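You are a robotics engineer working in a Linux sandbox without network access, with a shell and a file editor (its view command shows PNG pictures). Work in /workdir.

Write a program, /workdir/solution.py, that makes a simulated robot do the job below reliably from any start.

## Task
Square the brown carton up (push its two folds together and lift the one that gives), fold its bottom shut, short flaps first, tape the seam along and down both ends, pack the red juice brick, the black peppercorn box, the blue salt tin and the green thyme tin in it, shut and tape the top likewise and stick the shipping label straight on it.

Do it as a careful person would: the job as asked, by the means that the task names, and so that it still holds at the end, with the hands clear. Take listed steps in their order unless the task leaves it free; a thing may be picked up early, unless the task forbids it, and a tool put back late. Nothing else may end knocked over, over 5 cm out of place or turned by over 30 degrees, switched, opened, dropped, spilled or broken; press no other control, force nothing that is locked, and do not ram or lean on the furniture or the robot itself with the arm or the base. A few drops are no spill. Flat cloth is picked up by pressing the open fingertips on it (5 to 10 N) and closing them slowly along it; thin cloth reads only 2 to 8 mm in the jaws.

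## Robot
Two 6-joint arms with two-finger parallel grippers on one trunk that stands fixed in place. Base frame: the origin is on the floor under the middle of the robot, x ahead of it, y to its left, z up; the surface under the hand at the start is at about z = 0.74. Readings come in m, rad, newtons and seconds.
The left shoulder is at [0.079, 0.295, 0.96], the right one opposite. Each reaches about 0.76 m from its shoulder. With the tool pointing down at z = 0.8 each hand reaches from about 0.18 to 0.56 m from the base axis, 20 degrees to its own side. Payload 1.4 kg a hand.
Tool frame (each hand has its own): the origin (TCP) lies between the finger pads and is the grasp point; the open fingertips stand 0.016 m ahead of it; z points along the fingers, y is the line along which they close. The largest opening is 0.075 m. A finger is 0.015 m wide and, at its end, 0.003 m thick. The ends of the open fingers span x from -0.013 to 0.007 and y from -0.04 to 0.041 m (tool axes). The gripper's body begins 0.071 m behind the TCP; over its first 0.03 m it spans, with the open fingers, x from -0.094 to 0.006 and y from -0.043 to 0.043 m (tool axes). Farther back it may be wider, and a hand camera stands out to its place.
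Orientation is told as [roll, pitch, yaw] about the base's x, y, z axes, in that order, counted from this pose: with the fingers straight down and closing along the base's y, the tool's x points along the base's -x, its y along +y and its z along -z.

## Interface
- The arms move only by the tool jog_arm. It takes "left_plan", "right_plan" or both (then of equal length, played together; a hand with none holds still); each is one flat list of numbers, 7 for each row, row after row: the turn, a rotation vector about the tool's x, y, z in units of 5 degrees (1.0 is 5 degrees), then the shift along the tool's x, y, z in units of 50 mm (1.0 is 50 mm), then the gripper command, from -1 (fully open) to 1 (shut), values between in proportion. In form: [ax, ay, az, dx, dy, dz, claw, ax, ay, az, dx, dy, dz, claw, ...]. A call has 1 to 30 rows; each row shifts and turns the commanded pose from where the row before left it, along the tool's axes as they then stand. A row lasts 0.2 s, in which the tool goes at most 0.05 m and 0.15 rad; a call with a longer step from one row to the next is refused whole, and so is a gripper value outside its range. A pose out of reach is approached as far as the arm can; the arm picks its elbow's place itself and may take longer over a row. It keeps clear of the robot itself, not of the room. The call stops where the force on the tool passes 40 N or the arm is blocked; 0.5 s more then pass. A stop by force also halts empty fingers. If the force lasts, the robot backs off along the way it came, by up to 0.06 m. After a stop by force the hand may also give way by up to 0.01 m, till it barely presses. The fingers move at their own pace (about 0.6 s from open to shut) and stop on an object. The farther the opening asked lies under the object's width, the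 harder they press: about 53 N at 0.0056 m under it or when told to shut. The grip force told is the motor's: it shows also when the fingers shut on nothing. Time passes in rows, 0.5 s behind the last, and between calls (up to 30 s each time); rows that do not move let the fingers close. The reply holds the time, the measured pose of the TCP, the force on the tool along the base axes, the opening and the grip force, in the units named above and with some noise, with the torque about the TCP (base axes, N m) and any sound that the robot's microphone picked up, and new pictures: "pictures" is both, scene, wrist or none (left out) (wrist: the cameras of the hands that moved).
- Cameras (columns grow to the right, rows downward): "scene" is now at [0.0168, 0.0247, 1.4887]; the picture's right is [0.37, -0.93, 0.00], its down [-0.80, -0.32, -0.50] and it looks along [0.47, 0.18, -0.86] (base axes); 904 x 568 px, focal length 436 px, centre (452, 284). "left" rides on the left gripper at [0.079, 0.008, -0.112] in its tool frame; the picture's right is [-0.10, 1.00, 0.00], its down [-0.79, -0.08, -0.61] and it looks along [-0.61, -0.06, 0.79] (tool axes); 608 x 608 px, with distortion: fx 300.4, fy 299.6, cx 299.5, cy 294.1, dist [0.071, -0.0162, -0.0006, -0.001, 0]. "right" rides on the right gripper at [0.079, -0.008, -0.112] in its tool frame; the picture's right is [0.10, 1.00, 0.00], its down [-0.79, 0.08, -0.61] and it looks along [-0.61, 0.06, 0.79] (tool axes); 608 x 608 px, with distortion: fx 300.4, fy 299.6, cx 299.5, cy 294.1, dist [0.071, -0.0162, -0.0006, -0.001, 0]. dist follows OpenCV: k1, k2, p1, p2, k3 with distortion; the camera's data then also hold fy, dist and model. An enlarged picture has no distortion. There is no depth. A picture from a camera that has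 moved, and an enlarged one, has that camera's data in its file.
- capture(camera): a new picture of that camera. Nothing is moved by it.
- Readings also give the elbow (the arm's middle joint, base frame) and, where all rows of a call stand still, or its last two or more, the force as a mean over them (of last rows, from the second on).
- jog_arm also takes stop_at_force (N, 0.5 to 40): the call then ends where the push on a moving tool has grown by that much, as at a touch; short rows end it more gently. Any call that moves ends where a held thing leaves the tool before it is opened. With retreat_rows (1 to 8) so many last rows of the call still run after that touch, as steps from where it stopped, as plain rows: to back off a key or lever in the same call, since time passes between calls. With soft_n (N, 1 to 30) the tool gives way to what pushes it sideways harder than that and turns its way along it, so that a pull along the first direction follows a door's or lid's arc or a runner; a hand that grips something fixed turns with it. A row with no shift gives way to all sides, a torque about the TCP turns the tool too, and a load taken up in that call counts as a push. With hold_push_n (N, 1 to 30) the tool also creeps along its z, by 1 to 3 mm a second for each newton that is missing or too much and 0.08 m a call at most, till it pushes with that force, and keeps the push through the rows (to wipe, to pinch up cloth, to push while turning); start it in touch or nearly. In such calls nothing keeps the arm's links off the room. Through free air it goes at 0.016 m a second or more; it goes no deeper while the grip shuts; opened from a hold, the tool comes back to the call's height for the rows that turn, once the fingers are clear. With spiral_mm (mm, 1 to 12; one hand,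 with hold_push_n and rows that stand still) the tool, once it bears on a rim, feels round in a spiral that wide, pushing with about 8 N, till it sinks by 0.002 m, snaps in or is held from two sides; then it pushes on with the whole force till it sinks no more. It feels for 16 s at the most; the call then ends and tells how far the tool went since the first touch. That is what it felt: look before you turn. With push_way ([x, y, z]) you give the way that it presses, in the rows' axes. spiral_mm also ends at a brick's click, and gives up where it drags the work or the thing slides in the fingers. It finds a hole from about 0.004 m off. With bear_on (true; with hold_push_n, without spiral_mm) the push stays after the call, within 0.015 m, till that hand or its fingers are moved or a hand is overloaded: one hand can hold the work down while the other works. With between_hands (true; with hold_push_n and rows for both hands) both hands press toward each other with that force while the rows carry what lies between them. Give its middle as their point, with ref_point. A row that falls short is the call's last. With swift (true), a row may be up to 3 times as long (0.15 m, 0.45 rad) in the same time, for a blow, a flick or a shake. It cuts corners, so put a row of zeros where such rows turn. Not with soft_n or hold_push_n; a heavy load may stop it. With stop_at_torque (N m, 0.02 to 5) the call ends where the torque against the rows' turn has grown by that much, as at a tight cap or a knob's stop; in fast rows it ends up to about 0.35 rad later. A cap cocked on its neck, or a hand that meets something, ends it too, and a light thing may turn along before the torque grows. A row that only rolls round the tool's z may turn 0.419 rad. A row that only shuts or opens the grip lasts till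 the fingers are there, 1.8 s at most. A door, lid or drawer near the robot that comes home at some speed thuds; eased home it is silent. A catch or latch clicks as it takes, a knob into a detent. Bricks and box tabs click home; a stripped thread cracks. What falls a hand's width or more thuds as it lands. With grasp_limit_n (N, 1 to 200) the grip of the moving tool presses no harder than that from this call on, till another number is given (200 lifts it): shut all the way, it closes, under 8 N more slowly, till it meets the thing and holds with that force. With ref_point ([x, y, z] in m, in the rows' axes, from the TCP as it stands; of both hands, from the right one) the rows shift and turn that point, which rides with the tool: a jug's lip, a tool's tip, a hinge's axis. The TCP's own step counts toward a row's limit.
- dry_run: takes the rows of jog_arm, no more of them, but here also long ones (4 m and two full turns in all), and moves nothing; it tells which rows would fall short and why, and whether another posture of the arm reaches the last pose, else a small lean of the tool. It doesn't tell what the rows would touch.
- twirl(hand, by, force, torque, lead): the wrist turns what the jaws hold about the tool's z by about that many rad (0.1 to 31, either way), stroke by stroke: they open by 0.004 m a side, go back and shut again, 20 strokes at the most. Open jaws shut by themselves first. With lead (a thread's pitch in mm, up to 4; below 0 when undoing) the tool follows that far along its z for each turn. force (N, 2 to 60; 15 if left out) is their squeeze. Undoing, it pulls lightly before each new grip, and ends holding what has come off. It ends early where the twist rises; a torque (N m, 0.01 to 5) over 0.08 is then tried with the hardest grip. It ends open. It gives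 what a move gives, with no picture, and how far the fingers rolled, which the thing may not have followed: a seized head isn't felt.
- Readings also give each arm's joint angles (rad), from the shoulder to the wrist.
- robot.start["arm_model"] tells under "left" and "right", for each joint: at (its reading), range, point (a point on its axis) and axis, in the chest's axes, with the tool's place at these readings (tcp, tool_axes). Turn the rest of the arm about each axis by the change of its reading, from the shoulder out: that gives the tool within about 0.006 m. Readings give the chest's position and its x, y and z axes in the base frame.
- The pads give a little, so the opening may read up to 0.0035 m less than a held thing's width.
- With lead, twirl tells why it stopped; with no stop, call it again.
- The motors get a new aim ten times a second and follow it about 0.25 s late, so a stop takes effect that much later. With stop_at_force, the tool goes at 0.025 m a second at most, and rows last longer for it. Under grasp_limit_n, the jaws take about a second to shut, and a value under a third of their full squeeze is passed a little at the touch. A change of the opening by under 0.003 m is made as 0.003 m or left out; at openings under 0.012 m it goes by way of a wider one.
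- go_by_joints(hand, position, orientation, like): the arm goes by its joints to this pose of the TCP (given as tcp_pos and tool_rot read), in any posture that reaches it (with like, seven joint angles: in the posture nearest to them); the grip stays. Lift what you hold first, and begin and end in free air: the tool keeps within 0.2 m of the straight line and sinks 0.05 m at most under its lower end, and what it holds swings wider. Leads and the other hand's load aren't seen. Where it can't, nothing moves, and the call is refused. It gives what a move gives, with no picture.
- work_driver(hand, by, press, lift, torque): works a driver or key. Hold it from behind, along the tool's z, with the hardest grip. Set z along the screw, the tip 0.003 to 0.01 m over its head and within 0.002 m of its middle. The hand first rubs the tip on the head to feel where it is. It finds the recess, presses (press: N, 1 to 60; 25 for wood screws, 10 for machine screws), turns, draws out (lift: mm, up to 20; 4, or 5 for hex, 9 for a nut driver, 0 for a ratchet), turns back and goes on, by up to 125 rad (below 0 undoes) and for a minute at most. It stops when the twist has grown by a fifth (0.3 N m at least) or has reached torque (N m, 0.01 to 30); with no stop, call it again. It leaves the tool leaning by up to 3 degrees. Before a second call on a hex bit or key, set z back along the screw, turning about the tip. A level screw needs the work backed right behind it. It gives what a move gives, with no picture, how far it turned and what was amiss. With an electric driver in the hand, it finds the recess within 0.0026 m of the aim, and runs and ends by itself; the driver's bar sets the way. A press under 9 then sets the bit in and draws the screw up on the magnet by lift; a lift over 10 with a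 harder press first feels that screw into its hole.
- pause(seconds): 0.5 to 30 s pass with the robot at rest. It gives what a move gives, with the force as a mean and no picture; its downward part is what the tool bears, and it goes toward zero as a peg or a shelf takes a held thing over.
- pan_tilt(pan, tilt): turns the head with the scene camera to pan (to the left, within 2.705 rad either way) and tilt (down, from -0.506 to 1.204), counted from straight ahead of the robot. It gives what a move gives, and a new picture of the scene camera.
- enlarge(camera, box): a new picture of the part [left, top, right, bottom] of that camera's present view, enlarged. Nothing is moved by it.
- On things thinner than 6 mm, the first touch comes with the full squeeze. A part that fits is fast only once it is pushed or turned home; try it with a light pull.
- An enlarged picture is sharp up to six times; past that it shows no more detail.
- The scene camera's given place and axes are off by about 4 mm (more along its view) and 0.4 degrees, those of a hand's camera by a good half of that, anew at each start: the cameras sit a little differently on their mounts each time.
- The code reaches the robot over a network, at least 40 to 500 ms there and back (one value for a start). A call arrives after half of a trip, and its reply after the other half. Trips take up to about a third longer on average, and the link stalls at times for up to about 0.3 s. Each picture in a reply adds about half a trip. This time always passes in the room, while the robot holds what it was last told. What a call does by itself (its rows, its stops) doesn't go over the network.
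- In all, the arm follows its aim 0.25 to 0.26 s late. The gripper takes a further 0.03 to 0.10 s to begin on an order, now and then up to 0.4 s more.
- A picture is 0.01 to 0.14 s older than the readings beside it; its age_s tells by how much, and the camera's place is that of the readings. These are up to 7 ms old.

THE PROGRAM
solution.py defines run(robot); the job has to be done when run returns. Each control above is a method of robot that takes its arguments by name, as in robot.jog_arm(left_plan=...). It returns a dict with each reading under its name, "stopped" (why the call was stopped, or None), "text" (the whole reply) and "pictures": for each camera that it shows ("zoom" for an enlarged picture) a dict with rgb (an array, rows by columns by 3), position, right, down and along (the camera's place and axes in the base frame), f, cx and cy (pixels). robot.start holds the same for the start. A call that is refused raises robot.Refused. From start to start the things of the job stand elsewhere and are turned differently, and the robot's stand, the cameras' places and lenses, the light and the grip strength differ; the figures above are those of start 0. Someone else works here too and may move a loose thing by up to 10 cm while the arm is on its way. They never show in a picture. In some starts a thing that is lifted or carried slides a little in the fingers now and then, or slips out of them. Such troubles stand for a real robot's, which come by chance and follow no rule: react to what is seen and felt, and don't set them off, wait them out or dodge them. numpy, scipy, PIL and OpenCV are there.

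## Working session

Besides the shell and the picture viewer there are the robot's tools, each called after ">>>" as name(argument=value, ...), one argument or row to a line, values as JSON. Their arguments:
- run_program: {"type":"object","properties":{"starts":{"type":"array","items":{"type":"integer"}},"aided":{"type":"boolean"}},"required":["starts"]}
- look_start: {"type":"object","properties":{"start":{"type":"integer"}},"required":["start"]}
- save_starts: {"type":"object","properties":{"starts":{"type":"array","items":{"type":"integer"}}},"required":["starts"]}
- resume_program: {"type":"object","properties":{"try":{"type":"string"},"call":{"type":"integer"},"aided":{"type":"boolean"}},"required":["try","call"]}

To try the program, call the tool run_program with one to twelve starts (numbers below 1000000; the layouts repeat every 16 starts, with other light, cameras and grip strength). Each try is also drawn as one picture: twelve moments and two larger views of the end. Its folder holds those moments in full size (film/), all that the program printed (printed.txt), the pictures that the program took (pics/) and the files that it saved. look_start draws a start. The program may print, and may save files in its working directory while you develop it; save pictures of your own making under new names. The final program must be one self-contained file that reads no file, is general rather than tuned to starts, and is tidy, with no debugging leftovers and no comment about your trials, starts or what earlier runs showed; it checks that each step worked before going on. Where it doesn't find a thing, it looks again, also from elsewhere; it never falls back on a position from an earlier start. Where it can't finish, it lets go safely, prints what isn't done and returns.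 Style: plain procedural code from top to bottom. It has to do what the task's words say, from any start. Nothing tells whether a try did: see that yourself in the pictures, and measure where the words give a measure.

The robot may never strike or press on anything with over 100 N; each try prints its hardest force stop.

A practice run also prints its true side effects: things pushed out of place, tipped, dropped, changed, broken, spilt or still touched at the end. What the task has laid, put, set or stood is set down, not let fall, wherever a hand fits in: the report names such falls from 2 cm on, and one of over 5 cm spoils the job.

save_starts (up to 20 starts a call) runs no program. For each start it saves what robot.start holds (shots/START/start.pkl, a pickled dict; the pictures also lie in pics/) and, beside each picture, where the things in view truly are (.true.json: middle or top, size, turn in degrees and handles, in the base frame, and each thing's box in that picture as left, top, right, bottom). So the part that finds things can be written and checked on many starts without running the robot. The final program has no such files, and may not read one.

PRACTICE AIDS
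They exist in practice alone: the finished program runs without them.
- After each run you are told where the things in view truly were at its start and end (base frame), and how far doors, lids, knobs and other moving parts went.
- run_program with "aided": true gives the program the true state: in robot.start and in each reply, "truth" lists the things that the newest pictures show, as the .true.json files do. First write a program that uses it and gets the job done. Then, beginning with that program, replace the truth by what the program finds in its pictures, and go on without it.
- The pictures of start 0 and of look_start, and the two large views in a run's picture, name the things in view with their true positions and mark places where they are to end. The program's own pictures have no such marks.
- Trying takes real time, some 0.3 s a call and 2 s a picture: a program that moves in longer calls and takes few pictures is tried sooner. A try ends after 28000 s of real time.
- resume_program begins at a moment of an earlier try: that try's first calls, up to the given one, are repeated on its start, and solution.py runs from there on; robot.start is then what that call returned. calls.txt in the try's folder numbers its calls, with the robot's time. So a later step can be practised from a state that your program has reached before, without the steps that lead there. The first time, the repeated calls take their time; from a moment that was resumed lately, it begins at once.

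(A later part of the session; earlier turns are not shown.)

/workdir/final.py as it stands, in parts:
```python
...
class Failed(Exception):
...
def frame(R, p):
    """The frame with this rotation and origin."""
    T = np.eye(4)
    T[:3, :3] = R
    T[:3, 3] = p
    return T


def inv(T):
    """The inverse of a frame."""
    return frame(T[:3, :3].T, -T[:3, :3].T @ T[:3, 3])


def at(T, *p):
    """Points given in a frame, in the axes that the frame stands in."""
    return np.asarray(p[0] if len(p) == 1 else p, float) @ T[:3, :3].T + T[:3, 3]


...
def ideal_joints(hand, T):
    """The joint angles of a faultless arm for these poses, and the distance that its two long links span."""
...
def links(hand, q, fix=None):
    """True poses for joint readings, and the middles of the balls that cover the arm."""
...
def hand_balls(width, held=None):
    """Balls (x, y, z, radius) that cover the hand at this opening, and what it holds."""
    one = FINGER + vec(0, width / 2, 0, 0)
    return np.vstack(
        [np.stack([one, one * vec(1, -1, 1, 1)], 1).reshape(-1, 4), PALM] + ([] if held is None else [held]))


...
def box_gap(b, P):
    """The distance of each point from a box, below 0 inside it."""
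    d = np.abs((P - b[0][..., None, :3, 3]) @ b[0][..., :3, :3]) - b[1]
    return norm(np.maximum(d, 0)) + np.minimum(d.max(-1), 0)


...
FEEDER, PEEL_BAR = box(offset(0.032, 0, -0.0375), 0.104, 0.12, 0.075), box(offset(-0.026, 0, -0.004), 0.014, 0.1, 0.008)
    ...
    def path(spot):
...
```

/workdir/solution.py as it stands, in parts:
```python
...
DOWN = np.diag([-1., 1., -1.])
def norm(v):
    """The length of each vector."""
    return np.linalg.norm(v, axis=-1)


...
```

```bash
cd /workdir; grep -n "passed its limit" runs/1[12]*_start*/log.txt | grep "!!" | cut -c1-420 | head -40; echo; grep -n -B10 -A6 "^!!.*passed its limit" runs/120_start197/log.txt | head -40 | cut -c1-330
```

```text
runs/116_start88/log.txt:1881:!! stopped in row 1 (right hand): the force on the tool passed its limit at 40 N (the readings are from after the stop); the commanded pose is now the measured one (array([-1.76,  0.31,  2.53,  0.39, -0.17, -1.17]), array([-1.77,  0.32,  2.53,  0.37, -0.17, -1.17]), array([-1.76,  0.28,  2.52,  0.45, -0.19, -1.18]), [-1.763, 0.283, 0.0, 2.519, 0.445, 1.765, -1.182])
runs/117_start101/log.txt:305:!! stopped in row 6 (left hand): the force on the tool passed its limit at 40 N (the readings are from after the stop); the commanded pose is now the measured one (array([-0.33,  0.55,  2.1 , -0.15, -0.4 , -1.07]), array([-0.39,  0.77,  2.06, -0.34, -0.37, -1.14]), array([-0.36,  0.66,  2.08, -0.25, -0.39, -1.1 ]), [0.363, 0.654, 0.0, 2.082, -0.253, 1.185, 1.105])
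runs/117_start102/log.txt:252:!! stopped in row 2 (right hand): the force on the tool passed its limit at 40 N (the readings are from after the stop); the commanded pose is now the measured one (array([ 0.68,  0.99,  0.67,  1.26,  0.57, -1.09]), array([ 0.72,  1.04,  0.64,  1.23,  0.56, -1.04]), array([ 0.72,  0.96,  0.65,  1.13,  0.63, -1.08]), [0.719, 0.958, 0.0, 0.653, 1.126, 0.937, -1.079])
runs/118_start105/log.txt:861:!! stopped in row 2 (right hand): the force on the tool passed its limit at 40 N (the readings are from after the stop); the commanded pose is now the measured one (array([ 0.45,  0.74,  1.91, -0.18, -0.52, -0.63]), array([ 0.42,  0.82,  1.85, -0.21, -0.5 , -0.65]), array([ 0.44,  0.77,  1.89, -0.19, -0.52, -0.63]), [0.44, 0.771, 0.0, 1.892, -0.194, 2.089, -0.635])
runs/118_start136/log.txt:751:!! stopped in row 2 (right hand): the force on the tool passed its limit at 40 N (the readings are from after the stop); the commanded pose is now the measured one (array([ 0.44,  0.73,  1.92, -0.2 , -0.5 , -0.72]), array([ 0.41,  0.8 ,  1.88, -0.25, -0.48, -0.75]), array([ 0.43,  0.77,  1.9 , -0.24, -0.5 , -0.74]), [0.426, 0.77, 0.0, 1.902, -0.236, 2.068, -0.737])
runs/118_start137/log.txt:837:!! stopped in row 2 (right hand): the force on the tool passed its limit at 40 N (the readings are from after the stop); the commanded pose is now the measured one (array([ 0.38,  0.62,  2.15, -0.32, -0.48, -0.7 ]), array([ 0.35,  0.7 ,  2.11, -0.38, -0.45, -0.73]), array([ 0.36,  0.67,  2.12, -0.35, -0.46, -0.71]), [0.365, 0.67, 0.0, 2.119, -0.349, 2.033, -0.71])
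runs/119_start141/log.txt:250:!! stopped in row 5 (left hand): the force on the tool passed its limit at 40 N (the readings are from after the stop); the commanded pose is now the measured one (array([-0.28,  0.63,  1.91,  0.06, -0.56, -0.89]), array([-0.33,  0.8 ,  1.87, -0.09, -0.52, -0.96]), array([-0.31,  0.73,  1.89, -0.03, -0.54, -0.92]), [0.311, 0.728, 0.0, 1.894, -0.026, 1.026, 0.922])
runs/119_start141/log.txt:380:!! stopped in row 4 (left hand): the force on the tool passed its limit at 40 N (the readings are from after the stop); the commanded pose is now the measured one (array([0.03, 0.35, 1.63, 1.09, 0.2 , 1.36]), array([0.15, 0.34, 1.61, 1.12, 0.22, 1.47]), array([0.12, 0.33, 1.61, 1.1 , 0.21, 1.44]), [0.119, 0.326, 0.0, 1.606, 1.103, 1.358, 1.445])
runs/119_start169/log.txt:471:!! stopped in row 2 (right hand): the force on the tool passed its limit at 40 N (the readings are from after the stop); the commanded pose is now the measured one (array([-1.61,  0.29,  2.16,  0.7 , -0.01,  0.05]), array([-1.6 ,  0.34,  2.19,  0.62, -0.01,  0.04]), array([-1.6 ,  0.32,  2.17,  0.65, -0.  ,  0.04]), [-1.602, 0.316, 0.0, 2.168, 0.654, 1.573, 0.042])
runs/120_start194/log.txt:1964:!! stopped in row 6 (left hand): the force on the tool passed its limit at 40 N (the readings are from after the stop); the commanded pose is now the measured one (array([-0.68,  1.4 ,  0.65,  0.02,  0.14, -1.71]), array([-0.69,  1.16,  0.88,  0.04,  0.14, -1.71]), array([-0.69,  1.27,  0.81,  0.04,  0.13, -1.7 ]), [0.691, 1.274, 0.0, 0.808, 0.038, 1.705, 1.698])
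runs/120_start197/log.txt:307:!! stopped in row 6 (left hand): the force on the tool passed its limit at 40 N (the readings are from after the stop); the commanded pose is now the measured one (array([-0.29,  0.65,  1.86,  0.3 , -0.68, -0.54]), array([-0.36,  0.84,  1.82,  0.09, -0.67, -0.61]), array([-0.33,  0.74,  1.86,  0.18, -0.67, -0.57]), [0.33, 0.742, 0.0, 1.857, 0.182, 0.901, 0.571])
runs/122_start249/log.txt:1167:!! stopped in row 2 (right hand): the force on the tool passed its limit at 40 N (the readings are from after the stop); the commanded pose is now the measured one (array([0.53, 0.5 , 1.43, 1.26, 0.  , 1.8 ]), array([0.58, 0.53, 1.45, 1.22, 0.  , 1.85]), array([0.58, 0.49, 1.42, 1.19, 0.07, 1.83]), [0.581, 0.494, 0.0, 1.415, 1.196, 1.504, 1.833])
runs/123_start295/log.txt:730:!! stopped in row 2 (left hand): the force on the tool passed its limit at 40 N (the readings are from after the stop); the commanded pose is now the measured one (array([-0.72,  0.89,  0.54,  1.42, -0.04,  0.18]), array([-0.72,  0.82,  0.82,  1.21, -0.04,  0.18]), array([-0.72,  0.85,  0.73,  1.28, -0.04,  0.17]), [0.719, 0.853, 0.0, 0.731, 1.281, 1.534, -0.173])
runs/123_start296/log.txt:2801:!! stopped in row 5 (right hand): the force on the tool passed its limit at 40 N (the readings are from after the stop); the commanded pose is now the measured one (array([-0.8 ,  0.6 ,  2.09,  0.81,  0.75,  1.47]), array([-0.68,  0.56,  2.15,  0.66,  0.79,  1.6 ]), array([-0.77,  0.59,  2.14,  0.7 ,  0.51,  1.61]), [-0.768, 0.588, 0.0, 2.138, 0.695, 1.063, 1.616])
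runs/123_start306/log.txt:350:!! stopped in row 5 (left hand): the force on the tool passed its limit at 40 N (the readings are from after the stop); the commanded pose is now the measured one (array([-0.53,  0.29,  2.57, -0.4 ,  0.82,  0.65]), array([-0.52,  0.41,  2.67, -0.69,  0.71,  1.  ]), array([-0.55,  0.41,  2.68, -0.49,  0.69,  0.93]), [-0.553, 0.407, 0.0, 2.686, -0.496, 0.876, 0.93])
runs/123_start312/log.txt:2492:!! stopped in row 4 (right hand): the force on the tool passed its limit at 40 N (the readings are from after the stop); the commanded pose is now the measured one (array([-0.8 ,  0.55,  2.2 ,  0.74,  0.76,  1.47]), array([-0.69,  0.51,  2.25,  0.62,  0.79,  1.59]), array([-0.81,  0.55,  2.21,  0.69,  0.52,  1.55]), [-0.812, 0.553, 0.0, 2.211, 0.689, 1.047, 1.55])

297-#219 t=331.2 r p=[ 0.4267 -0.0939  0.9517] F=[-0.2  5.4 -4.5] o=0.0025
298-   T lead 102 0 ([0.484, -0.08, 0.742], -80.0, 0) bbf:-86 lw:102 rw:102
299-       l [-0.111 -0.07   0.001] [  0.6  -3.4 -15.7] r [-0.057 -0.01   0.212] [ 0.5  5.3 -4.5]
300-#220 t=333.6 l p=[ 0.3804 -0.159   0.7416] F=[ -0.1   0.5 -13.5] o=0.0000 | r p=[ 0.4464 -0.2116  0.9276] F=[ 0.1  0.4 -2.8] o=0.0026
301-   T back ([0.484, -0.08, 0.742], -80.0, 0) bbf:-86 lw:55 rw:55
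302-       l [-0.11  -0.069  0.002] [ -0.    0.5 -13.5] r [-0.051 -0.129  0.188] [ 0.1  0.4 -2.8]
303-#221 t=336.0 l p=[ 0.3833 -0.1589  0.7463] F=[ 0.2 -0.1 -0.5] o=0.0000
304-#222 t=337.7 l p=[ 0.3219 -0.1543  0.8016] F=[-0.6 -0.1  1.8] o=0.0000
305-#223 t=343.4 l p=[0.4046 0.0579 0.8135] F=[ 0.1 -1.2 -0.5] o=0.0000
306-#224 t=345.1 l p=[0.4049 0.0441 0.7786] F=[  2.5 -16.  -12.1] o=0.0000 stopped in row 6 (left hand): the force on the tool passed its limit at 40 N (the readings are from after the stop); the commanded pose is now the measured one
307:!! stopped in row 6 (left hand): the force on the tool passed its limit at 40 N (the readings are from after the stop); the commanded pose is now the measured one (array([-0.29,  0.65,  1.86,  0.3 , -0.68, -0.54]), array([-0.36,  0.84,  1.82,  0.09, -0.67, -0.61]), array([-0.33,  0.74,  1.86,  0.18, -0.67, -0.57]), [0.33, 0.
308-   ft [1.5, 0.1, -1.3] [-0.2, 0.9, -1.3]
309-TROUBLE stopped in row 6 (left hand): the force on the tool passed its limit at 40 N (the readings are from after the stop); the commanded pose is now the measured one
310-sync left [ 0.  -0.1 -0.1] 345.9 t: 345.9
311-left_tcp_pos: [0.4073, 0.053, 0.7853]
312-left_tool_rot: [-0.747, 0.018, 0.108]
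313-left_ft_force: [-0.4, -0.5, -0.1]
```

```bash
cd /workdir; for r in 120_start197 119_start141 117_start101; do echo == $r; n=$(grep -n "^!!.*passed its limit" runs/$r/log.txt | head -1 | cut -d: -f1); head -$n runs/$r/log.txt | grep "  at \|chose left" | tail -14 | cut -c1-220; sed -n "$((n-3)),$((n-1))p" runs/$r/log.txt | cut -c1-120; tail -n +$n runs/$r/log.txt | grep -m4 "chose left" | cut -c1-200; done; sed -n 1,21p src/z_dev.py | cut -c1-260
```

```text
== 120_start197
  at green 0.77 [0.321 0.35  0.759] -7 err [-2  0  0] 0
  at gun 0.82 [ 0.403 -0.379  0.769] 11 err [-1  2  0] 0.6
  at gun 0.49 [ 0.202 -0.48   0.769] 25 err [1 2 0] 1.5
  at gun 0.87 [ 0.201 -0.477  0.769] 24 err [0 5 0] 0.3
  chose left [-0.07, 12, -60, 180] 0.02 {}
  chose left [-0.098, -0.07, 42, 12, 90] -0.0443 {'plate': ((-0.044), 1), 'self': ((-0.039), 0)}
  chose left [45, -90, -90, -0.03] 0.0079 {'red juice brick': ((0.008), 1)}
  chose left [array([0.   , 0.065, 0.   ]), 14, 180] 0.015 {}
  chose left [-0.085, 26, -60, 90] 0.02 {}
  chose left [-0.108, -0.07, 42, -12, 90] 0.008 {}
  chose left [45, -90, -90, -0.06] 0.008 {}
  chose left [-0.085, 26, -60, 90] 0.02 {}
  chose left [-0.108, -0.07, 42, -12, 90] 0.008 {}
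  chose left [45, -90, -90, -0.06] 0.008 {}
#222 t=337.7 l p=[ 0.3219 -0.1543  0.8016] F=[-0.6 -0.1  1.8] o=0.0000
#223 t=343.4 l p=[0.4046 0.0579 0.8135] F=[ 0.1 -1.2 -0.5] o=0.0000
#224 t=345.1 l p=[0.4049 0.0441 0.7786] F=[  2.5 -16.  -12.1] o=0.0000 stopped in row 6 (left hand): the force on the to
  chose left [1, 0] 0.005 {}
  chose left [-0.07, 26, -60, 90] 0.0092 {'reach': ((0.09), 0, [-0.8, 1.3, 0.6, 0.8, 0.0, 1.5])}
  chose left [-0.098, -0.07, 48, -24, 90] 0.008 {}
  chose left [45, -60, -90, -0.06] 0.008 {}
== 119_start141
  at green  [0.438 0.328 0.759] -4 err [-1  1  0] 0
  at black  [0.446 0.247 0.755] 6 err [-1  1  0] 1.3
  at gun 0.78 [ 0.418 -0.39   0.769] 16 err [1 5 0] 0.8
  at gun 0.88 [ 0.537 -0.468  0.769] 7 err [2 4 0] 1.0
  chose left [-0.1, 26, -60, 180] 0.02 {}
  chose left [-0.098, -0.07, 42, -12, 90] -0.0052 {'plate': ((-0.005), 0), 'carton': ((0.002), 6), 'self': ((-0.003), 0)}
  chose left [50, -75, -120, -0.03] 0.0077 {'plate': ((0.008), 2), 'blue salt tin': ((0.008), 1)}
  chose left [array([0.   , 0.065, 0.   ]), 14, 180] 0.015 {}
  chose left [-0.07, 26, -60, 90] 0.02 {}
  chose left [-0.098, -0.07, 48, -24, 90] 0.008 {}
  chose left [45, -75, -90, -0.03] 0.008 {}
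  chose left [-0.07, 26, -60, 90] 0.02 {}
  chose left [-0.098, -0.07, 48, -24, 90] 0.008 {}
  chose left [45, -75, -90, -0.03] 0.008 {}
#181 t=288.0 l p=[ 0.3505 -0.1441  0.7968] F=[-1.7  0.8  2.1] o=0.0000
#182 t=293.6 l p=[0.4499 0.0577 0.8145] F=[ 0.4 -0.7 -1.1] o=0.0000
#183 t=295.4 l p=[0.4538 0.0468 0.781 ] F=[  6.9 -18.2 -15.3] o=0.0000 stopped in row 5 (left hand): the force on the to
  chose left [1, 0] 0.005 {}
  chose left [-0.07, 26, -90, 90] -1.001 {'reach': ((-0.01), 0, [-0.7, 1.4, 0.2, 1.1, -0.2, 2.0]), 'plate': ((0.019), 0)}
  chose left [-0.098, -0.07, 48, -24, 90] 0.008 {}
  chose left [45, -90, -90, -0.06] 0.008 {}
== 117_start101
  at green 0.54 [0.257 0.366 0.759] 60 err [-1  0  0] 0
  at green 0.78 [0.273 0.355 0.759] 1 err [ 0 -1  0] 0
  at gun 0.75 [ 0.409 -0.379  0.769] 11 err [5 2 0] 1.1
  at gun 0.90 [ 0.598 -0.448  0.769] 10 err [2 2 0] 0.4
  chose left [-0.1, 12, -30, 180] 0.02 {}
  chose left [-0.098, -0.07, 42, 12, 90] -0.0425 {'plate': ((-0.043), 1), 'self': ((-0.039), 1)}
  chose left [45, -90, -90, -0.03] 0.0076 {'red juice brick': ((0.008), 1)}
  chose left [array([0.   , 0.065, 0.   ]), 14, 180] 0.015 {}
  chose left [-0.07, 26, -60, 90] 0.02 {}
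  chose left [-0.108, -0.07, 42, -12, 90] 0.008 {}
  chose left [45, -60, -90, -0.03] 0.0077 {'label': ((0.008), 1)}
  chose left [-0.07, 26, -60, 90] 0.02 {}
  chose left [-0.108, -0.07, 42, -12, 90] 0.008 {}
  chose left [45, -60, -90, -0.03] 0.0077 {'label': ((0.008), 1)}
#217 t=319.9 l p=[ 0.3299 -0.1576  0.8024] F=[-1.5  0.4  2.2] o=0.0000
#218 t=325.0 l p=[0.4463 0.0556 0.8171] F=[ 0.8 -2.5 -1.6] o=0.0000
#219 t=326.6 l p=[0.4469 0.0411 0.7824] F=[ 11.2 -22.8 -19.7] o=0.0000 stopped in row 6 (left hand): the force on the to
  chose left [1, 0] 0.005 {}
  chose left [-0.07, 26, -30, -90] 0.0103 {'reach': ((0.1), 1, [-0.8, 1.3, 0.8, 0.7, 0.2, -2.0])}
  chose left [-0.098, -0.07, 48, -24, 90] 0.008 {}
  chose left [45, -60, -120, -0.06] 0.008 {}
# ---- practice only
WHICH = []
def why(hand, poses, enough, skip=(), force=None, **kw):
    q, m = ik(hand, np.array(poses)); names = list(S['things']) + ['arm']; out = {'reach': (round(m.min(), 2), int(m.argmin()), np.round(q[m.argmin()], 1).tolist())} if m.min() < enough * 10 else {}
    base = gap(hand, q, skip=names, **kw)
    for n in names + ['self']:
        g = gap(hand, q, skip=[k for k in names if k != n or k in skip], **kw); g = g if n == 'self' else np.where(g < base, g, 1)
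        if g.min() < enough: out[n] = (round(g.min(), 3), int(g.argmin()))
    return str(out).replace('np.float64', '')
TR = {}
def truth():
    T = {t['name'].replace('brown carton ', ''): t for t in S['last'].get('truth', [])}; TR.update(T)
    return T
def show(tag=''):
    T = truth(); c = T.get('brown carton')
    P('   T', tag, (c['centre'], c['yaw'], c['tilt']) if c else None, ' '.join('%s:%.0f' % (''.join(w[0] for w in n.split()), t['now']) for n, t in sorted(T.items()) if abs(t.get('now', 0)) > 2 and n not in ('back wall',)))
def true_frame(name): return frame(rz(TR[name]['yaw'] * D), TR[name]['centre'])
MARKS = {}
def mark(name):
    MARKS[name] = pickle.dumps(({k: v for k, v in S.items() if k not in ('robot', 'last')}, TR)); P('MARK', name, S['n'])
    pickle.dump(MARKS, open('marks.pkl', 'wb'))
```

```bash
cd /workdir; python - <<'E'
s=open('old/final_124.py').read()
s+='''

def run(robot):
    np.set_printoptions(suppress=True, precision=4, linewidth=200)
    r = robot.pan_tilt(pan=0.25, tilt=1.1)
    for t in r.get('truth', []):
        print(t['name'], t.get('centre'), t.get('size'), t.get('yaw'), t.get('now'))
    def pose_(r):
        R = Rotation.from_euler('xyz', r['left_tool_rot']).as_matrix() @ DOWN
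        return R, np.array(r['left_tcp_pos'])
    R, p = pose_(r); print(R, p)
    way = R.T @ np.array([0, -0.4, -0.9])
    for k in range(12):
        r = robot.jog_arm(left_plan=[0, 0, 0, *(way * 0.005 / 0.05), 1] + [0, 0, 0, 0, 0, 0, 1] * 2)
        print(k, pose_(r)[1], r['left_ft_force'], r['left_moment'], r['left_joint angles'], r['stopped'])
        if r['stopped'] or np.linalg.norm(r['left_ft_force']) > 22: break
    print(r['text'])
    robot.capture(camera='scene'); robot.enlarge(camera='scene', box=[230, 120, 650, 400]); robot.capture(camera='left'); robot.capture(camera='right')
'''
open('solution.py','w').write(s)
E
python -c "import solution"
```

```text
(no output)
```

>>> resume_program(
  try="124_start346",
  call=189,
  aided=true,
)

```text
start 346: the program ran to its end; ended at 311 s after 17 calls; force stops 0; side effects: kit carton back bottom is still touched; kc label feed is still touched; picture: runs/125_start346/film.png
truly, at the start (base frame, m): brown carton middle [0.355, 0.0, 0.742], turned -90.0 degrees; red juice brick middle [0.311, 0.171, 0.758], turned 97.0 degrees; brown carton inside top [0.308, 0.0, 0.818], turned -90.0 degrees; black peppercorn box middle [0.47, 0.322, 0.755], turned 13.0 degrees; blue salt tin middle [0.259, 0.268, 0.76], turned -166.0 degrees; green thyme tin middle [0.357, 0.312, 0.759], turned 158.0 degrees; shipping label middle [0.5, 0.2, 0.815], turned -90.0 degrees; brown carton front bottom flap middle [0.264, 0.0, 0.742], turned to 0.0 degrees (shut 90.0, open 0.0); brown carton left bottom flap middle [0.268, 0.03, 0.748], turned to 0.0 degrees (shut 90.0, open 0.0); brown carton back bottom flap middle [0.264, -0.15, 0.751], turned to 0.0 degrees (shut 90.0, open 0.0); brown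 carton left wall middle [0.355, 0.03, 0.748], turned to 2.0 degrees (shut 90.0, open 0.0); brown carton back wall middle [0.355, -0.15, 0.751], turned to 178.0 degrees (shut 90.0, open 0.0); brown carton left top flap middle [0.442, 0.03, 0.748], turned to 0.0 degrees (shut 90.0, open 0.0); brown carton front top flap middle [0.446, 0.0, 0.742], turned to 0.0 degrees (shut 90.0, open 0.0); brown carton back top flap middle [0.446, -0.15, 0.751], turned to 0.0 degrees (shut 90.0, open 0.0); label feeder middle [0.526, 0.2, 0.777], turned -90.0 degrees
truly, at the end (base frame, m): brown carton middle [0.492, -0.071, 0.745], turned -83.0 degrees; red juice brick middle [0.311, 0.171, 0.758], turned 97.0 degrees; brown carton inside top [0.449, -0.076, 0.825], turned -83.0 degrees; black peppercorn box middle [0.47, 0.322, 0.755], turned 13.0 degrees; blue salt tin middle [0.259, 0.268, 0.76], turned -166.0 degrees; green thyme tin middle [0.357, 0.312, 0.759], turned 158.0 degrees; shipping label middle [0.5, 0.2, 0.815], turned -90.0 degrees; brown carton back bottom flap middle [0.453, -0.172, 0.905], turned to -81.6 degrees (shut 90.0, open 0.0); brown carton left bottom flap middle [0.401, -0.023, 0.81], turned to 0.0 degrees (shut 90.0, open 0.0); brown carton left wall middle [0.488, -0.013, 0.805], turned to 50.0 degrees (shut 90.0, open 0.0); brown carton back wall middle [0.509, -0.165, 0.865], turned to 130.0 degrees (shut 90.0, open 0.0); brown carton front bottom flap middle [0.401, -0.082, 0.75], turned to -0.6 degrees (shut 90.0, open 0.0); brown carton right bottom flap middle [0.426, -0.234, 0.809], turned to 0.3 degrees (shut 90.0, open 0.0); brown carton right wall middle [0.513, -0.224, 0.805], turned to 50.0 degrees (shut 90.0, open 0.0); brown carton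 left top flap middle [0.575, -0.002, 0.801], turned to -0.2 degrees (shut 90.0, open 0.0); brown carton back top flap middle [0.6, -0.155, 0.86], turned to -1.0 degrees (shut 90.0, open 0.0)
truly, parts that move: brown carton front bottom flap turns from 90 (shut) to 0 (open) degrees: 0 at the start, -1.7 to 0 on the way, -0.6 at the end; brown carton left bottom flap turns from 90 (shut) to 0 (open) degrees: 0 at the start, 0 to 0 on the way, 0 at the end; brown carton back bottom flap turns from 90 (shut) to 0 (open) degrees: 0 at the start, -84.6 to 0.5 on the way, -81.6 at the end; brown carton left wall turns from 90 (shut) to 0 (open) degrees: 2 at the start, 2 to 102.5 on the way, 50 at the end; brown carton back wall turns from 90 (shut) to 0 (open) degrees: 178 at the start, 77.5 to 178 on the way, 130 at the end; brown carton left top flap turns from 90 (shut) to 0 (open) degrees: 0 at the start, -0.2 to 0 on the way, -0.2 at the end; brown carton front top flap turns from 90 (shut) to 0 (open) degrees: 0 at the start, 0 to 2.9 on the way, 2.9 at the end; brown carton back top flap turns from 90 (shut) to 0 (open) degrees: 0 at the start, -1.3 to 0 on the way, -1 at the end
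0.75] None None -0.6
brown carton left top flap [0.575, -0.002, 0.802] None None -0.2
brown carton back top flap [0.6, -0.154, 0.862] None None -1.0
[[-0.9904 -0.0003  0.1381]
 [-0.0994  0.6958 -0.7113]
 [-0.0959 -0.7182 -0.6892]] [0.4109 0.0608 0.8324]
0 [0.4108 0.0601 0.8266] [-0.5, 0.7, 2.3] [0.1, -0.01, 0.02] [0.305, 0.595, 0.0, 1.937, 0.15, 0.88, 0.538] None
1 [0.4118 0.0583 0.8244] [-0.1, 0.2, 2.9] [0.06, 0.04, -0.01] [0.309, 0.604, 0.0, 1.937, 0.134, 0.88, 0.545] None
2 [0.4126 0.0571 0.8193] [-0.3, 1.4, 2.9] [0.05, -0.01, -0.02] [0.311, 0.62, 0.0, 1.937, 0.115, 0.88, 0.55] None
3 [0.4123 0.0554 0.815 ] [0.7, 1.7, 1.8] [0.04, 0.0, -0.05] [0.314, 0.634, 0.0, 1.939, 0.098, 0.88, 0.555] None
4 [0.4121 0.0524 0.8105] [-0.1, 0.8, 1.8] [0.0, 0.03, -0.05] [0.321, 0.648, 0.0, 1.939, 0.079, 0.88, 0.562] None
5 [0.4116 0.0502 0.8072] [-0.7, 0.7, 1.9] [0.04, 0.02, -0.04] [0.326, 0.658, 0.0, 1.939, 0.065, 0.88, 0.567] None
6 [0.4115 0.0476 0.8036] [0.8, 0.4, 2.3] [0.0, 0.03, -0.03] [0.332, 0.67, 0.0, 1.939, 0.047, 0.88, 0.574] None
7 [0.4107 0.0466 0.7979] [0.0, 0.8, 1.9] [-0.01, 0.06, -0.06] [0.333, 0.686, 0.0, 1.939, 0.033, 0.881, 0.578] None
8 [0.4097 0.0438 0.7931] [-1.3, 1.1, 1.6] [-0.03, 0.03, -0.07] [0.34, 0.702, 0.0, 1.941, 0.014, 0.881, 0.585] None
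9 [0.4097 0.0423 0.7889] [-1.3, 1.4, 1.4] [0.02, 0.02, -0.02] [0.344, 0.716, 0.0, 1.941, -0.003, 0.881, 0.588] None
10 [0.4093 0.0399 0.7848] [-3.1, 1.7, 3.1] [0.03, -0.14, 0.04] [0.349, 0.728, 0.0, 1.941, -0.019, 0.881, 0.593] None
11 [0.4095 0.0394 0.7845] [-6.1, 3.4, 6.7] [0.28, -0.4, 0.32] [0.351, 0.73, 0.0, 1.939, -0.023, 0.883, 0.599] None
t: 309.9
left_tcp_pos: [0.4095, 0.0394, 0.7845]
left_tool_rot: [-0.82, -0.077, 0.101]
left_ft_force: [-6.1, 3.4, 6.7]
left_mean force: [-6.35, 3.58, 6.82]
left_moment: [0.28, -0.4, 0.32]
left_opening: 0.0
left_finger_force: 42.3
left_joint angles: [0.351, 0.73, 0.0, 1.939, -0.023, 0.883, 0.599]
left_elbow: [0.2439, 0.2331, 1.157]
right_tcp_pos: [0.4543, -0.2136, 0.9511]
right_tool_rot: [0.087, 0.246, -1.415]
right_ft_force: [-1.4, -0.2, 1.8]
right_mean force: [-1.17, -0.06, 2.31]
right_moment: [0.22, -0.11, -0.03]
right_opening: 0.0026
right_finger_force: 54.9
right_joint angles: [0.005, 0.461, 0.0, 1.435, 1.194, 1.316, 1.438]
right_elbow: [0.198, -0.2991, 1.1959]
left joints allow a turn about the tool's z of: [2.793, -1.396]
chest position: [-0.0002, -0.0001, 0.96]
chest axes: [[1.0, 0.0, 0.0002], [0.0, 1.0, 0.0], [-0.0002, 0.0, 1.0]]
head pan, tilt: [0.25, 1.101]
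```

```bash
cd /workdir; cp old/final_124.py solution.py; d=$(ls -dt runs/*/ | head -1); echo $d; cat $d/printed.txt | cut -c1-220; ls -t $d/pics/*.png | head -5
```

```text
runs/125_start346/
brown carton [0.492, -0.072, 0.745] [0.21, 0.106, 0.004] -83.0 None
red juice brick [0.311, 0.171, 0.758] [0.085, 0.048, 0.036] 97.0 None
brown carton inside None [0.198, 0.138] -83.0 None
black peppercorn box [0.47, 0.322, 0.755] [0.068, 0.044, 0.03] 13.0 None
blue salt tin [0.259, 0.268, 0.76] [0.052, 0.052, 0.04] -166.0 None
green thyme tin [0.357, 0.312, 0.759] [0.046, 0.046, 0.038] 158.0 None
shipping label [0.5, 0.2, 0.815] [0.076, 0.114, 0.0] -90.0 None
brown carton back bottom flap [0.453, -0.171, 0.907] None None -81.6
brown carton left bottom flap [0.401, -0.023, 0.811] None None 0.0
brown carton left wall [0.488, -0.013, 0.806] None None 50.7
brown carton back wall [0.509, -0.165, 0.866] None None 129.3
brown carton right bottom flap [0.427, -0.234, 0.81] None None 0.3
brown carton right wall [0.514, -0.224, 0.806] None None 50.7
brown carton front bottom flap [0.401, -0.083, 0.75] None None -0.6
brown carton left top flap [0.575, -0.002, 0.802] None None -0.2
brown carton back top flap [0.6, -0.154, 0.862] None None -1.0
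[[-0.9904 -0.0003  0.1381]
 [-0.0994  0.6958 -0.7113]
 [-0.0959 -0.7182 -0.6892]] [0.4109 0.0608 0.8324]
0 [0.4108 0.0601 0.8266] [-0.5, 0.7, 2.3] [0.1, -0.01, 0.02] [0.305, 0.595, 0.0, 1.937, 0.15, 0.88, 0.538] None
1 [0.4118 0.0583 0.8244] [-0.1, 0.2, 2.9] [0.06, 0.04, -0.01] [0.309, 0.604, 0.0, 1.937, 0.134, 0.88, 0.545] None
2 [0.4126 0.0571 0.8193] [-0.3, 1.4, 2.9] [0.05, -0.01, -0.02] [0.311, 0.62, 0.0, 1.937, 0.115, 0.88, 0.55] None
3 [0.4123 0.0554 0.815 ] [0.7, 1.7, 1.8] [0.04, 0.0, -0.05] [0.314, 0.634, 0.0, 1.939, 0.098, 0.88, 0.555] None
4 [0.4121 0.0524 0.8105] [-0.1, 0.8, 1.8] [0.0, 0.03, -0.05] [0.321, 0.648, 0.0, 1.939, 0.079, 0.88, 0.562] None
5 [0.4116 0.0502 0.8072] [-0.7, 0.7, 1.9] [0.04, 0.02, -0.04] [0.326, 0.658, 0.0, 1.939, 0.065, 0.88, 0.567] None
6 [0.4115 0.0476 0.8036] [0.8, 0.4, 2.3] [0.0, 0.03, -0.03] [0.332, 0.67, 0.0, 1.939, 0.047, 0.88, 0.574] None
7 [0.4107 0.0466 0.7979] [0.0, 0.8, 1.9] [-0.01, 0.06, -0.06] [0.333, 0.686, 0.0, 1.939, 0.033, 0.881, 0.578] None
8 [0.4097 0.0438 0.7931] [-1.3, 1.1, 1.6] [-0.03, 0.03, -0.07] [0.34, 0.702, 0.0, 1.941, 0.014, 0.881, 0.585] None
9 [0.4097 0.0423 0.7889] [-1.3, 1.4, 1.4] [0.02, 0.02, -0.02] [0.344, 0.716, 0.0, 1.941, -0.003, 0.881, 0.588] None
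10 [0.4093 0.0399 0.7848] [-3.1, 1.7, 3.1] [0.03, -0.14, 0.04] [0.349, 0.728, 0.0, 1.941, -0.019, 0.881, 0.593] None
11 [0.4095 0.0394 0.7845] [-6.1, 3.4, 6.7] [0.28, -0.4, 0.32] [0.351, 0.73, 0.0, 1.939, -0.023, 0.883, 0.599] None
t: 309.9
left_tcp_pos: [0.4095, 0.0394, 0.7845]
left_tool_rot: [-0.82, -0.077, 0.101]
left_ft_force: [-6.1, 3.4, 6.7]
left_mean force: [-6.35, 3.58, 6.82]
left_moment: [0.28, -0.4, 0.32]
left_opening: 0.0
left_finger_force: 42.3
left_joint angles: [0.351, 0.73, 0.0, 1.939, -0.023, 0.883, 0.599]
left_elbow: [0.2439, 0.2331, 1.157]
right_tcp_pos: [0.4543, -0.2136, 0.9511]
right_tool_rot: [0.087, 0.246, -1.415]
right_ft_force: [-1.4, -0.2, 1.8]
right_mean force: [-1.17, -0.06, 2.31]
right_moment: [0.22, -0.11, -0.03]
right_opening: 0.0026
right_finger_force: 54.9
right_joint angles: [0.005, 0.461, 0.0, 1.435, 1.194, 1.316, 1.438]
right_elbow: [0.198, -0.2991, 1.1959]
left joints allow a turn about the tool's z of: [2.793, -1.396]
chest position: [-0.0002, -0.0001, 0.96]
chest axes: [[1.0, 0.0, 0.0002], [0.0, 1.0, 0.0], [-0.0002, 0.0, 1.0]]
head pan, tilt: [0.25, 1.101]
runs/125_start346//pics/222_scene.png
runs/125_start346//pics/235_scene.png
runs/125_start346//pics/236_zoom.png
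runs/125_start346//pics/237_left.png
runs/125_start346//pics/238_right.png
```

View /workdir/runs/125_start346/pics/236_zoom.png

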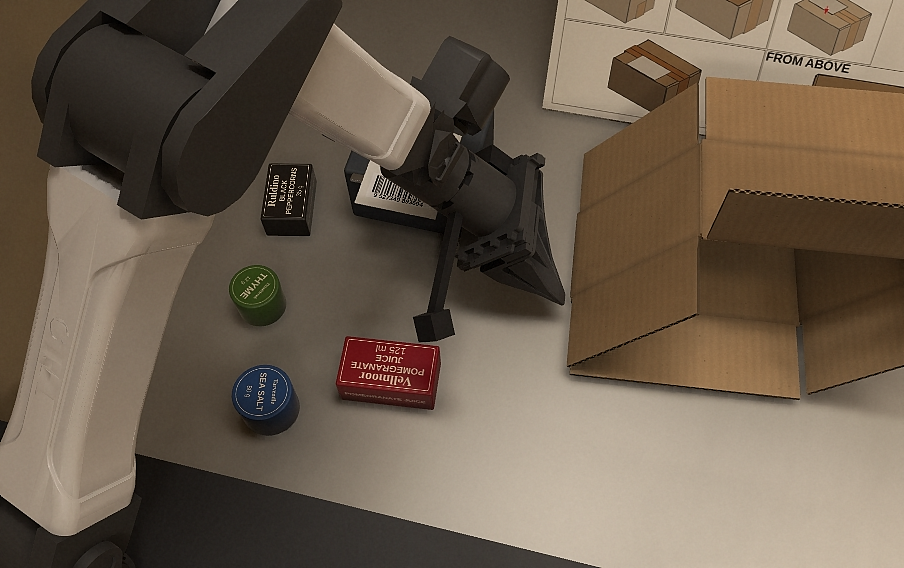

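```bash
cd /workdir; grep -n "FEEDER =\|^LABEL\|'label':" src/*.py | cut -c1-300; grep -n "def set_thing" -A10 src/*.py | cut -c1-260; cat > /tmp/pr.py <<'E'
import sys; sys.path.insert(0,'/workdir')
import numpy as np, final as F
from scipy.spatial.transform import Rotation
np.set_printoptions(suppress=True, precision=4, linewidth=200)
R = Rotation.from_euler('xyz', [-0.82, -0.077, 0.101]).as_matrix() @ F.DOWN
T = F.frame(R, np.array([0.4095, 0.0394, 0.7845]) - R @ F.TCP)
q = F.ideal_joints('left', T)[0]; print(q)
Tt = F.links('left', q)[0]; print(T, Tt)
G = F.frame(np.eye(3), (0.5, 0.2, 0.815)); B = (G @ F.FEEDER[0], F.FEEDER[1]); print(B)
b = F.hand_balls(0, F.RAIL); P = F.at(Tt, b[:, :3]); g = F.box_gap(B, P) - b[:, 3]
for k in np.argsort(g)[:6]: print(b[k], P[k], g[k])
Fo = np.array([-6.1, 3.4, 6.7]); M = np.array([0.28, -0.4, 0.32]); r0 = np.cross(Fo, M) / (Fo @ Fo)
for s in (-0.05, 0, 0.05, 0.1): p = np.array([0.4095, 0.0394, 0.7845]) + r0 + s * Fo / np.linalg.norm(Fo); print(s, p, F.at(F.inv(T), p))
E
python /tmp/pr.py
```

```text
src/c_find.py:3:LABEL = V(0.114, 0.076)
src/c_find.py:30:         'label': ('white', 0.075, [box(np.eye(4), *LABEL, 0)], solids([box(np.eye(4), *LABEL, 0.0005)]), np.arange(-60, 61, 8), [FEEDER, PEEL_BAR, box(offset(-0.045, 0, 0), 0.024, 0.08, 0.004)]),
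src/c_find.py:103:SEEN = {'table': 0.45, 'leaflet': 0.5, 'carton': 0.4, 'label': 0.7, 'gun': 0.75}
src/z_dev.py:47:    t=TR.get({'gun': 'red tape gun', 'label': 'shipping label', 'carton': 'brown carton'}.get(name, name))
src/c_find.py:40:def set_thing(name, T, kind=None):
src/c_find.py-41-    S['kind'][name] = kind = kind or S['kind'][name]; S['at'][name] = T = T if len(kind[4]) > 1 else offset(*T[:3, 3]); S['things'][name] = [(T @ B, half) for B, half in kind[5]]
src/c_find.py-42-def slots_show(pics, C):
src/c_find.py-43-    """How dark the slots between the flat carton's flaps are, if it lies in this frame."""
src/c_find.py-44-    lines = at(C, np.array([[(x * side, LENGTH / 2 - WIDTH + y, 0.012) for y in np.arange(-0.012, 0.0121, 0.001)] for x in np.arange(0.065, 0.12, 0.005) for side in (1, -1)]))
src/c_find.py-45-    light = np.vstack([sample(np.where(pic['hidden'], np.nan, tone(pic, 'white')), pixel(pic, lines), np.nan) for pic in pics])
src/c_find.py-46-    return np.nansum(np.median(light, 1) - light.min(1)) / max(np.isfinite(light).all(1).sum(), 1)
src/c_find.py-47-def without_others(name, pics):
src/c_find.py-48-    """These pictures with the other things hidden that stand up from the table."""
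src/c_find.py-49-    others = [b for n in S['at'] if n not in (name, 'table') for b in solids(S['things'][n])]
src/c_find.py-50-    return [dict(pic, hidden=pic['hidden'] | paint(pic, others)) for pic in pics]
[-0.3505  0.7298  1.9378 -0.02   -0.688  -0.5982]
[[-0.992  -0.0128  0.1259  0.4115]
 [-0.1005  0.6844 -0.7221  0.0278]
 [-0.0769 -0.729  -0.6802  0.7736]
 [ 0.      0.      0.      1.    ]] [[-0.9933 -0.0296  0.1119  0.4065]
 [-0.1011  0.6922 -0.7146  0.0301]
 [-0.0563 -0.7211 -0.6905  0.7666]
 [ 0.      0.      0.      1.    ]]
(array([[1.    , 0.    , 0.    , 0.532 ],
       [0.    , 1.    , 0.    , 0.2   ],
       [0.    , 0.    , 1.    , 0.7775],
       [0.    , 0.    , 0.    , 1.    ]]), array([0.052 , 0.06  , 0.0375]))
[-0.078  0.028 -0.103  0.017] [0.4716 0.1309 0.8219] -0.002869282743602231
[-0.092  0.046 -0.088  0.006] [0.4867 0.1341 0.7994] -8.751132578976341e-05
[-0.078  0.    -0.103  0.017] [0.4725 0.1116 0.8421] 0.022999688898695823
[-0.078  0.012 -0.079  0.013] [0.4748 0.1027 0.8169] 0.02470034809742855
[-0.044  0.028 -0.103  0.017] [0.4379 0.1275 0.82  ] 0.02722722355176152
[-0.044  0.    -0.146  0.031] [0.4339 0.1388 0.8699] 0.040681333705983924
-0.05 [0.4812 0.0627 0.7658] [-0.0721  0.0287 -0.0111]
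0 [0.4497 0.0803 0.8004] [-0.0452  0.0159 -0.0513]
0.05 [0.4182 0.0978 0.835 ] [-0.0184  0.0031 -0.0915]
0.1 [0.3867 0.1154 0.8696] [ 0.0084 -0.0097 -0.1317]
```

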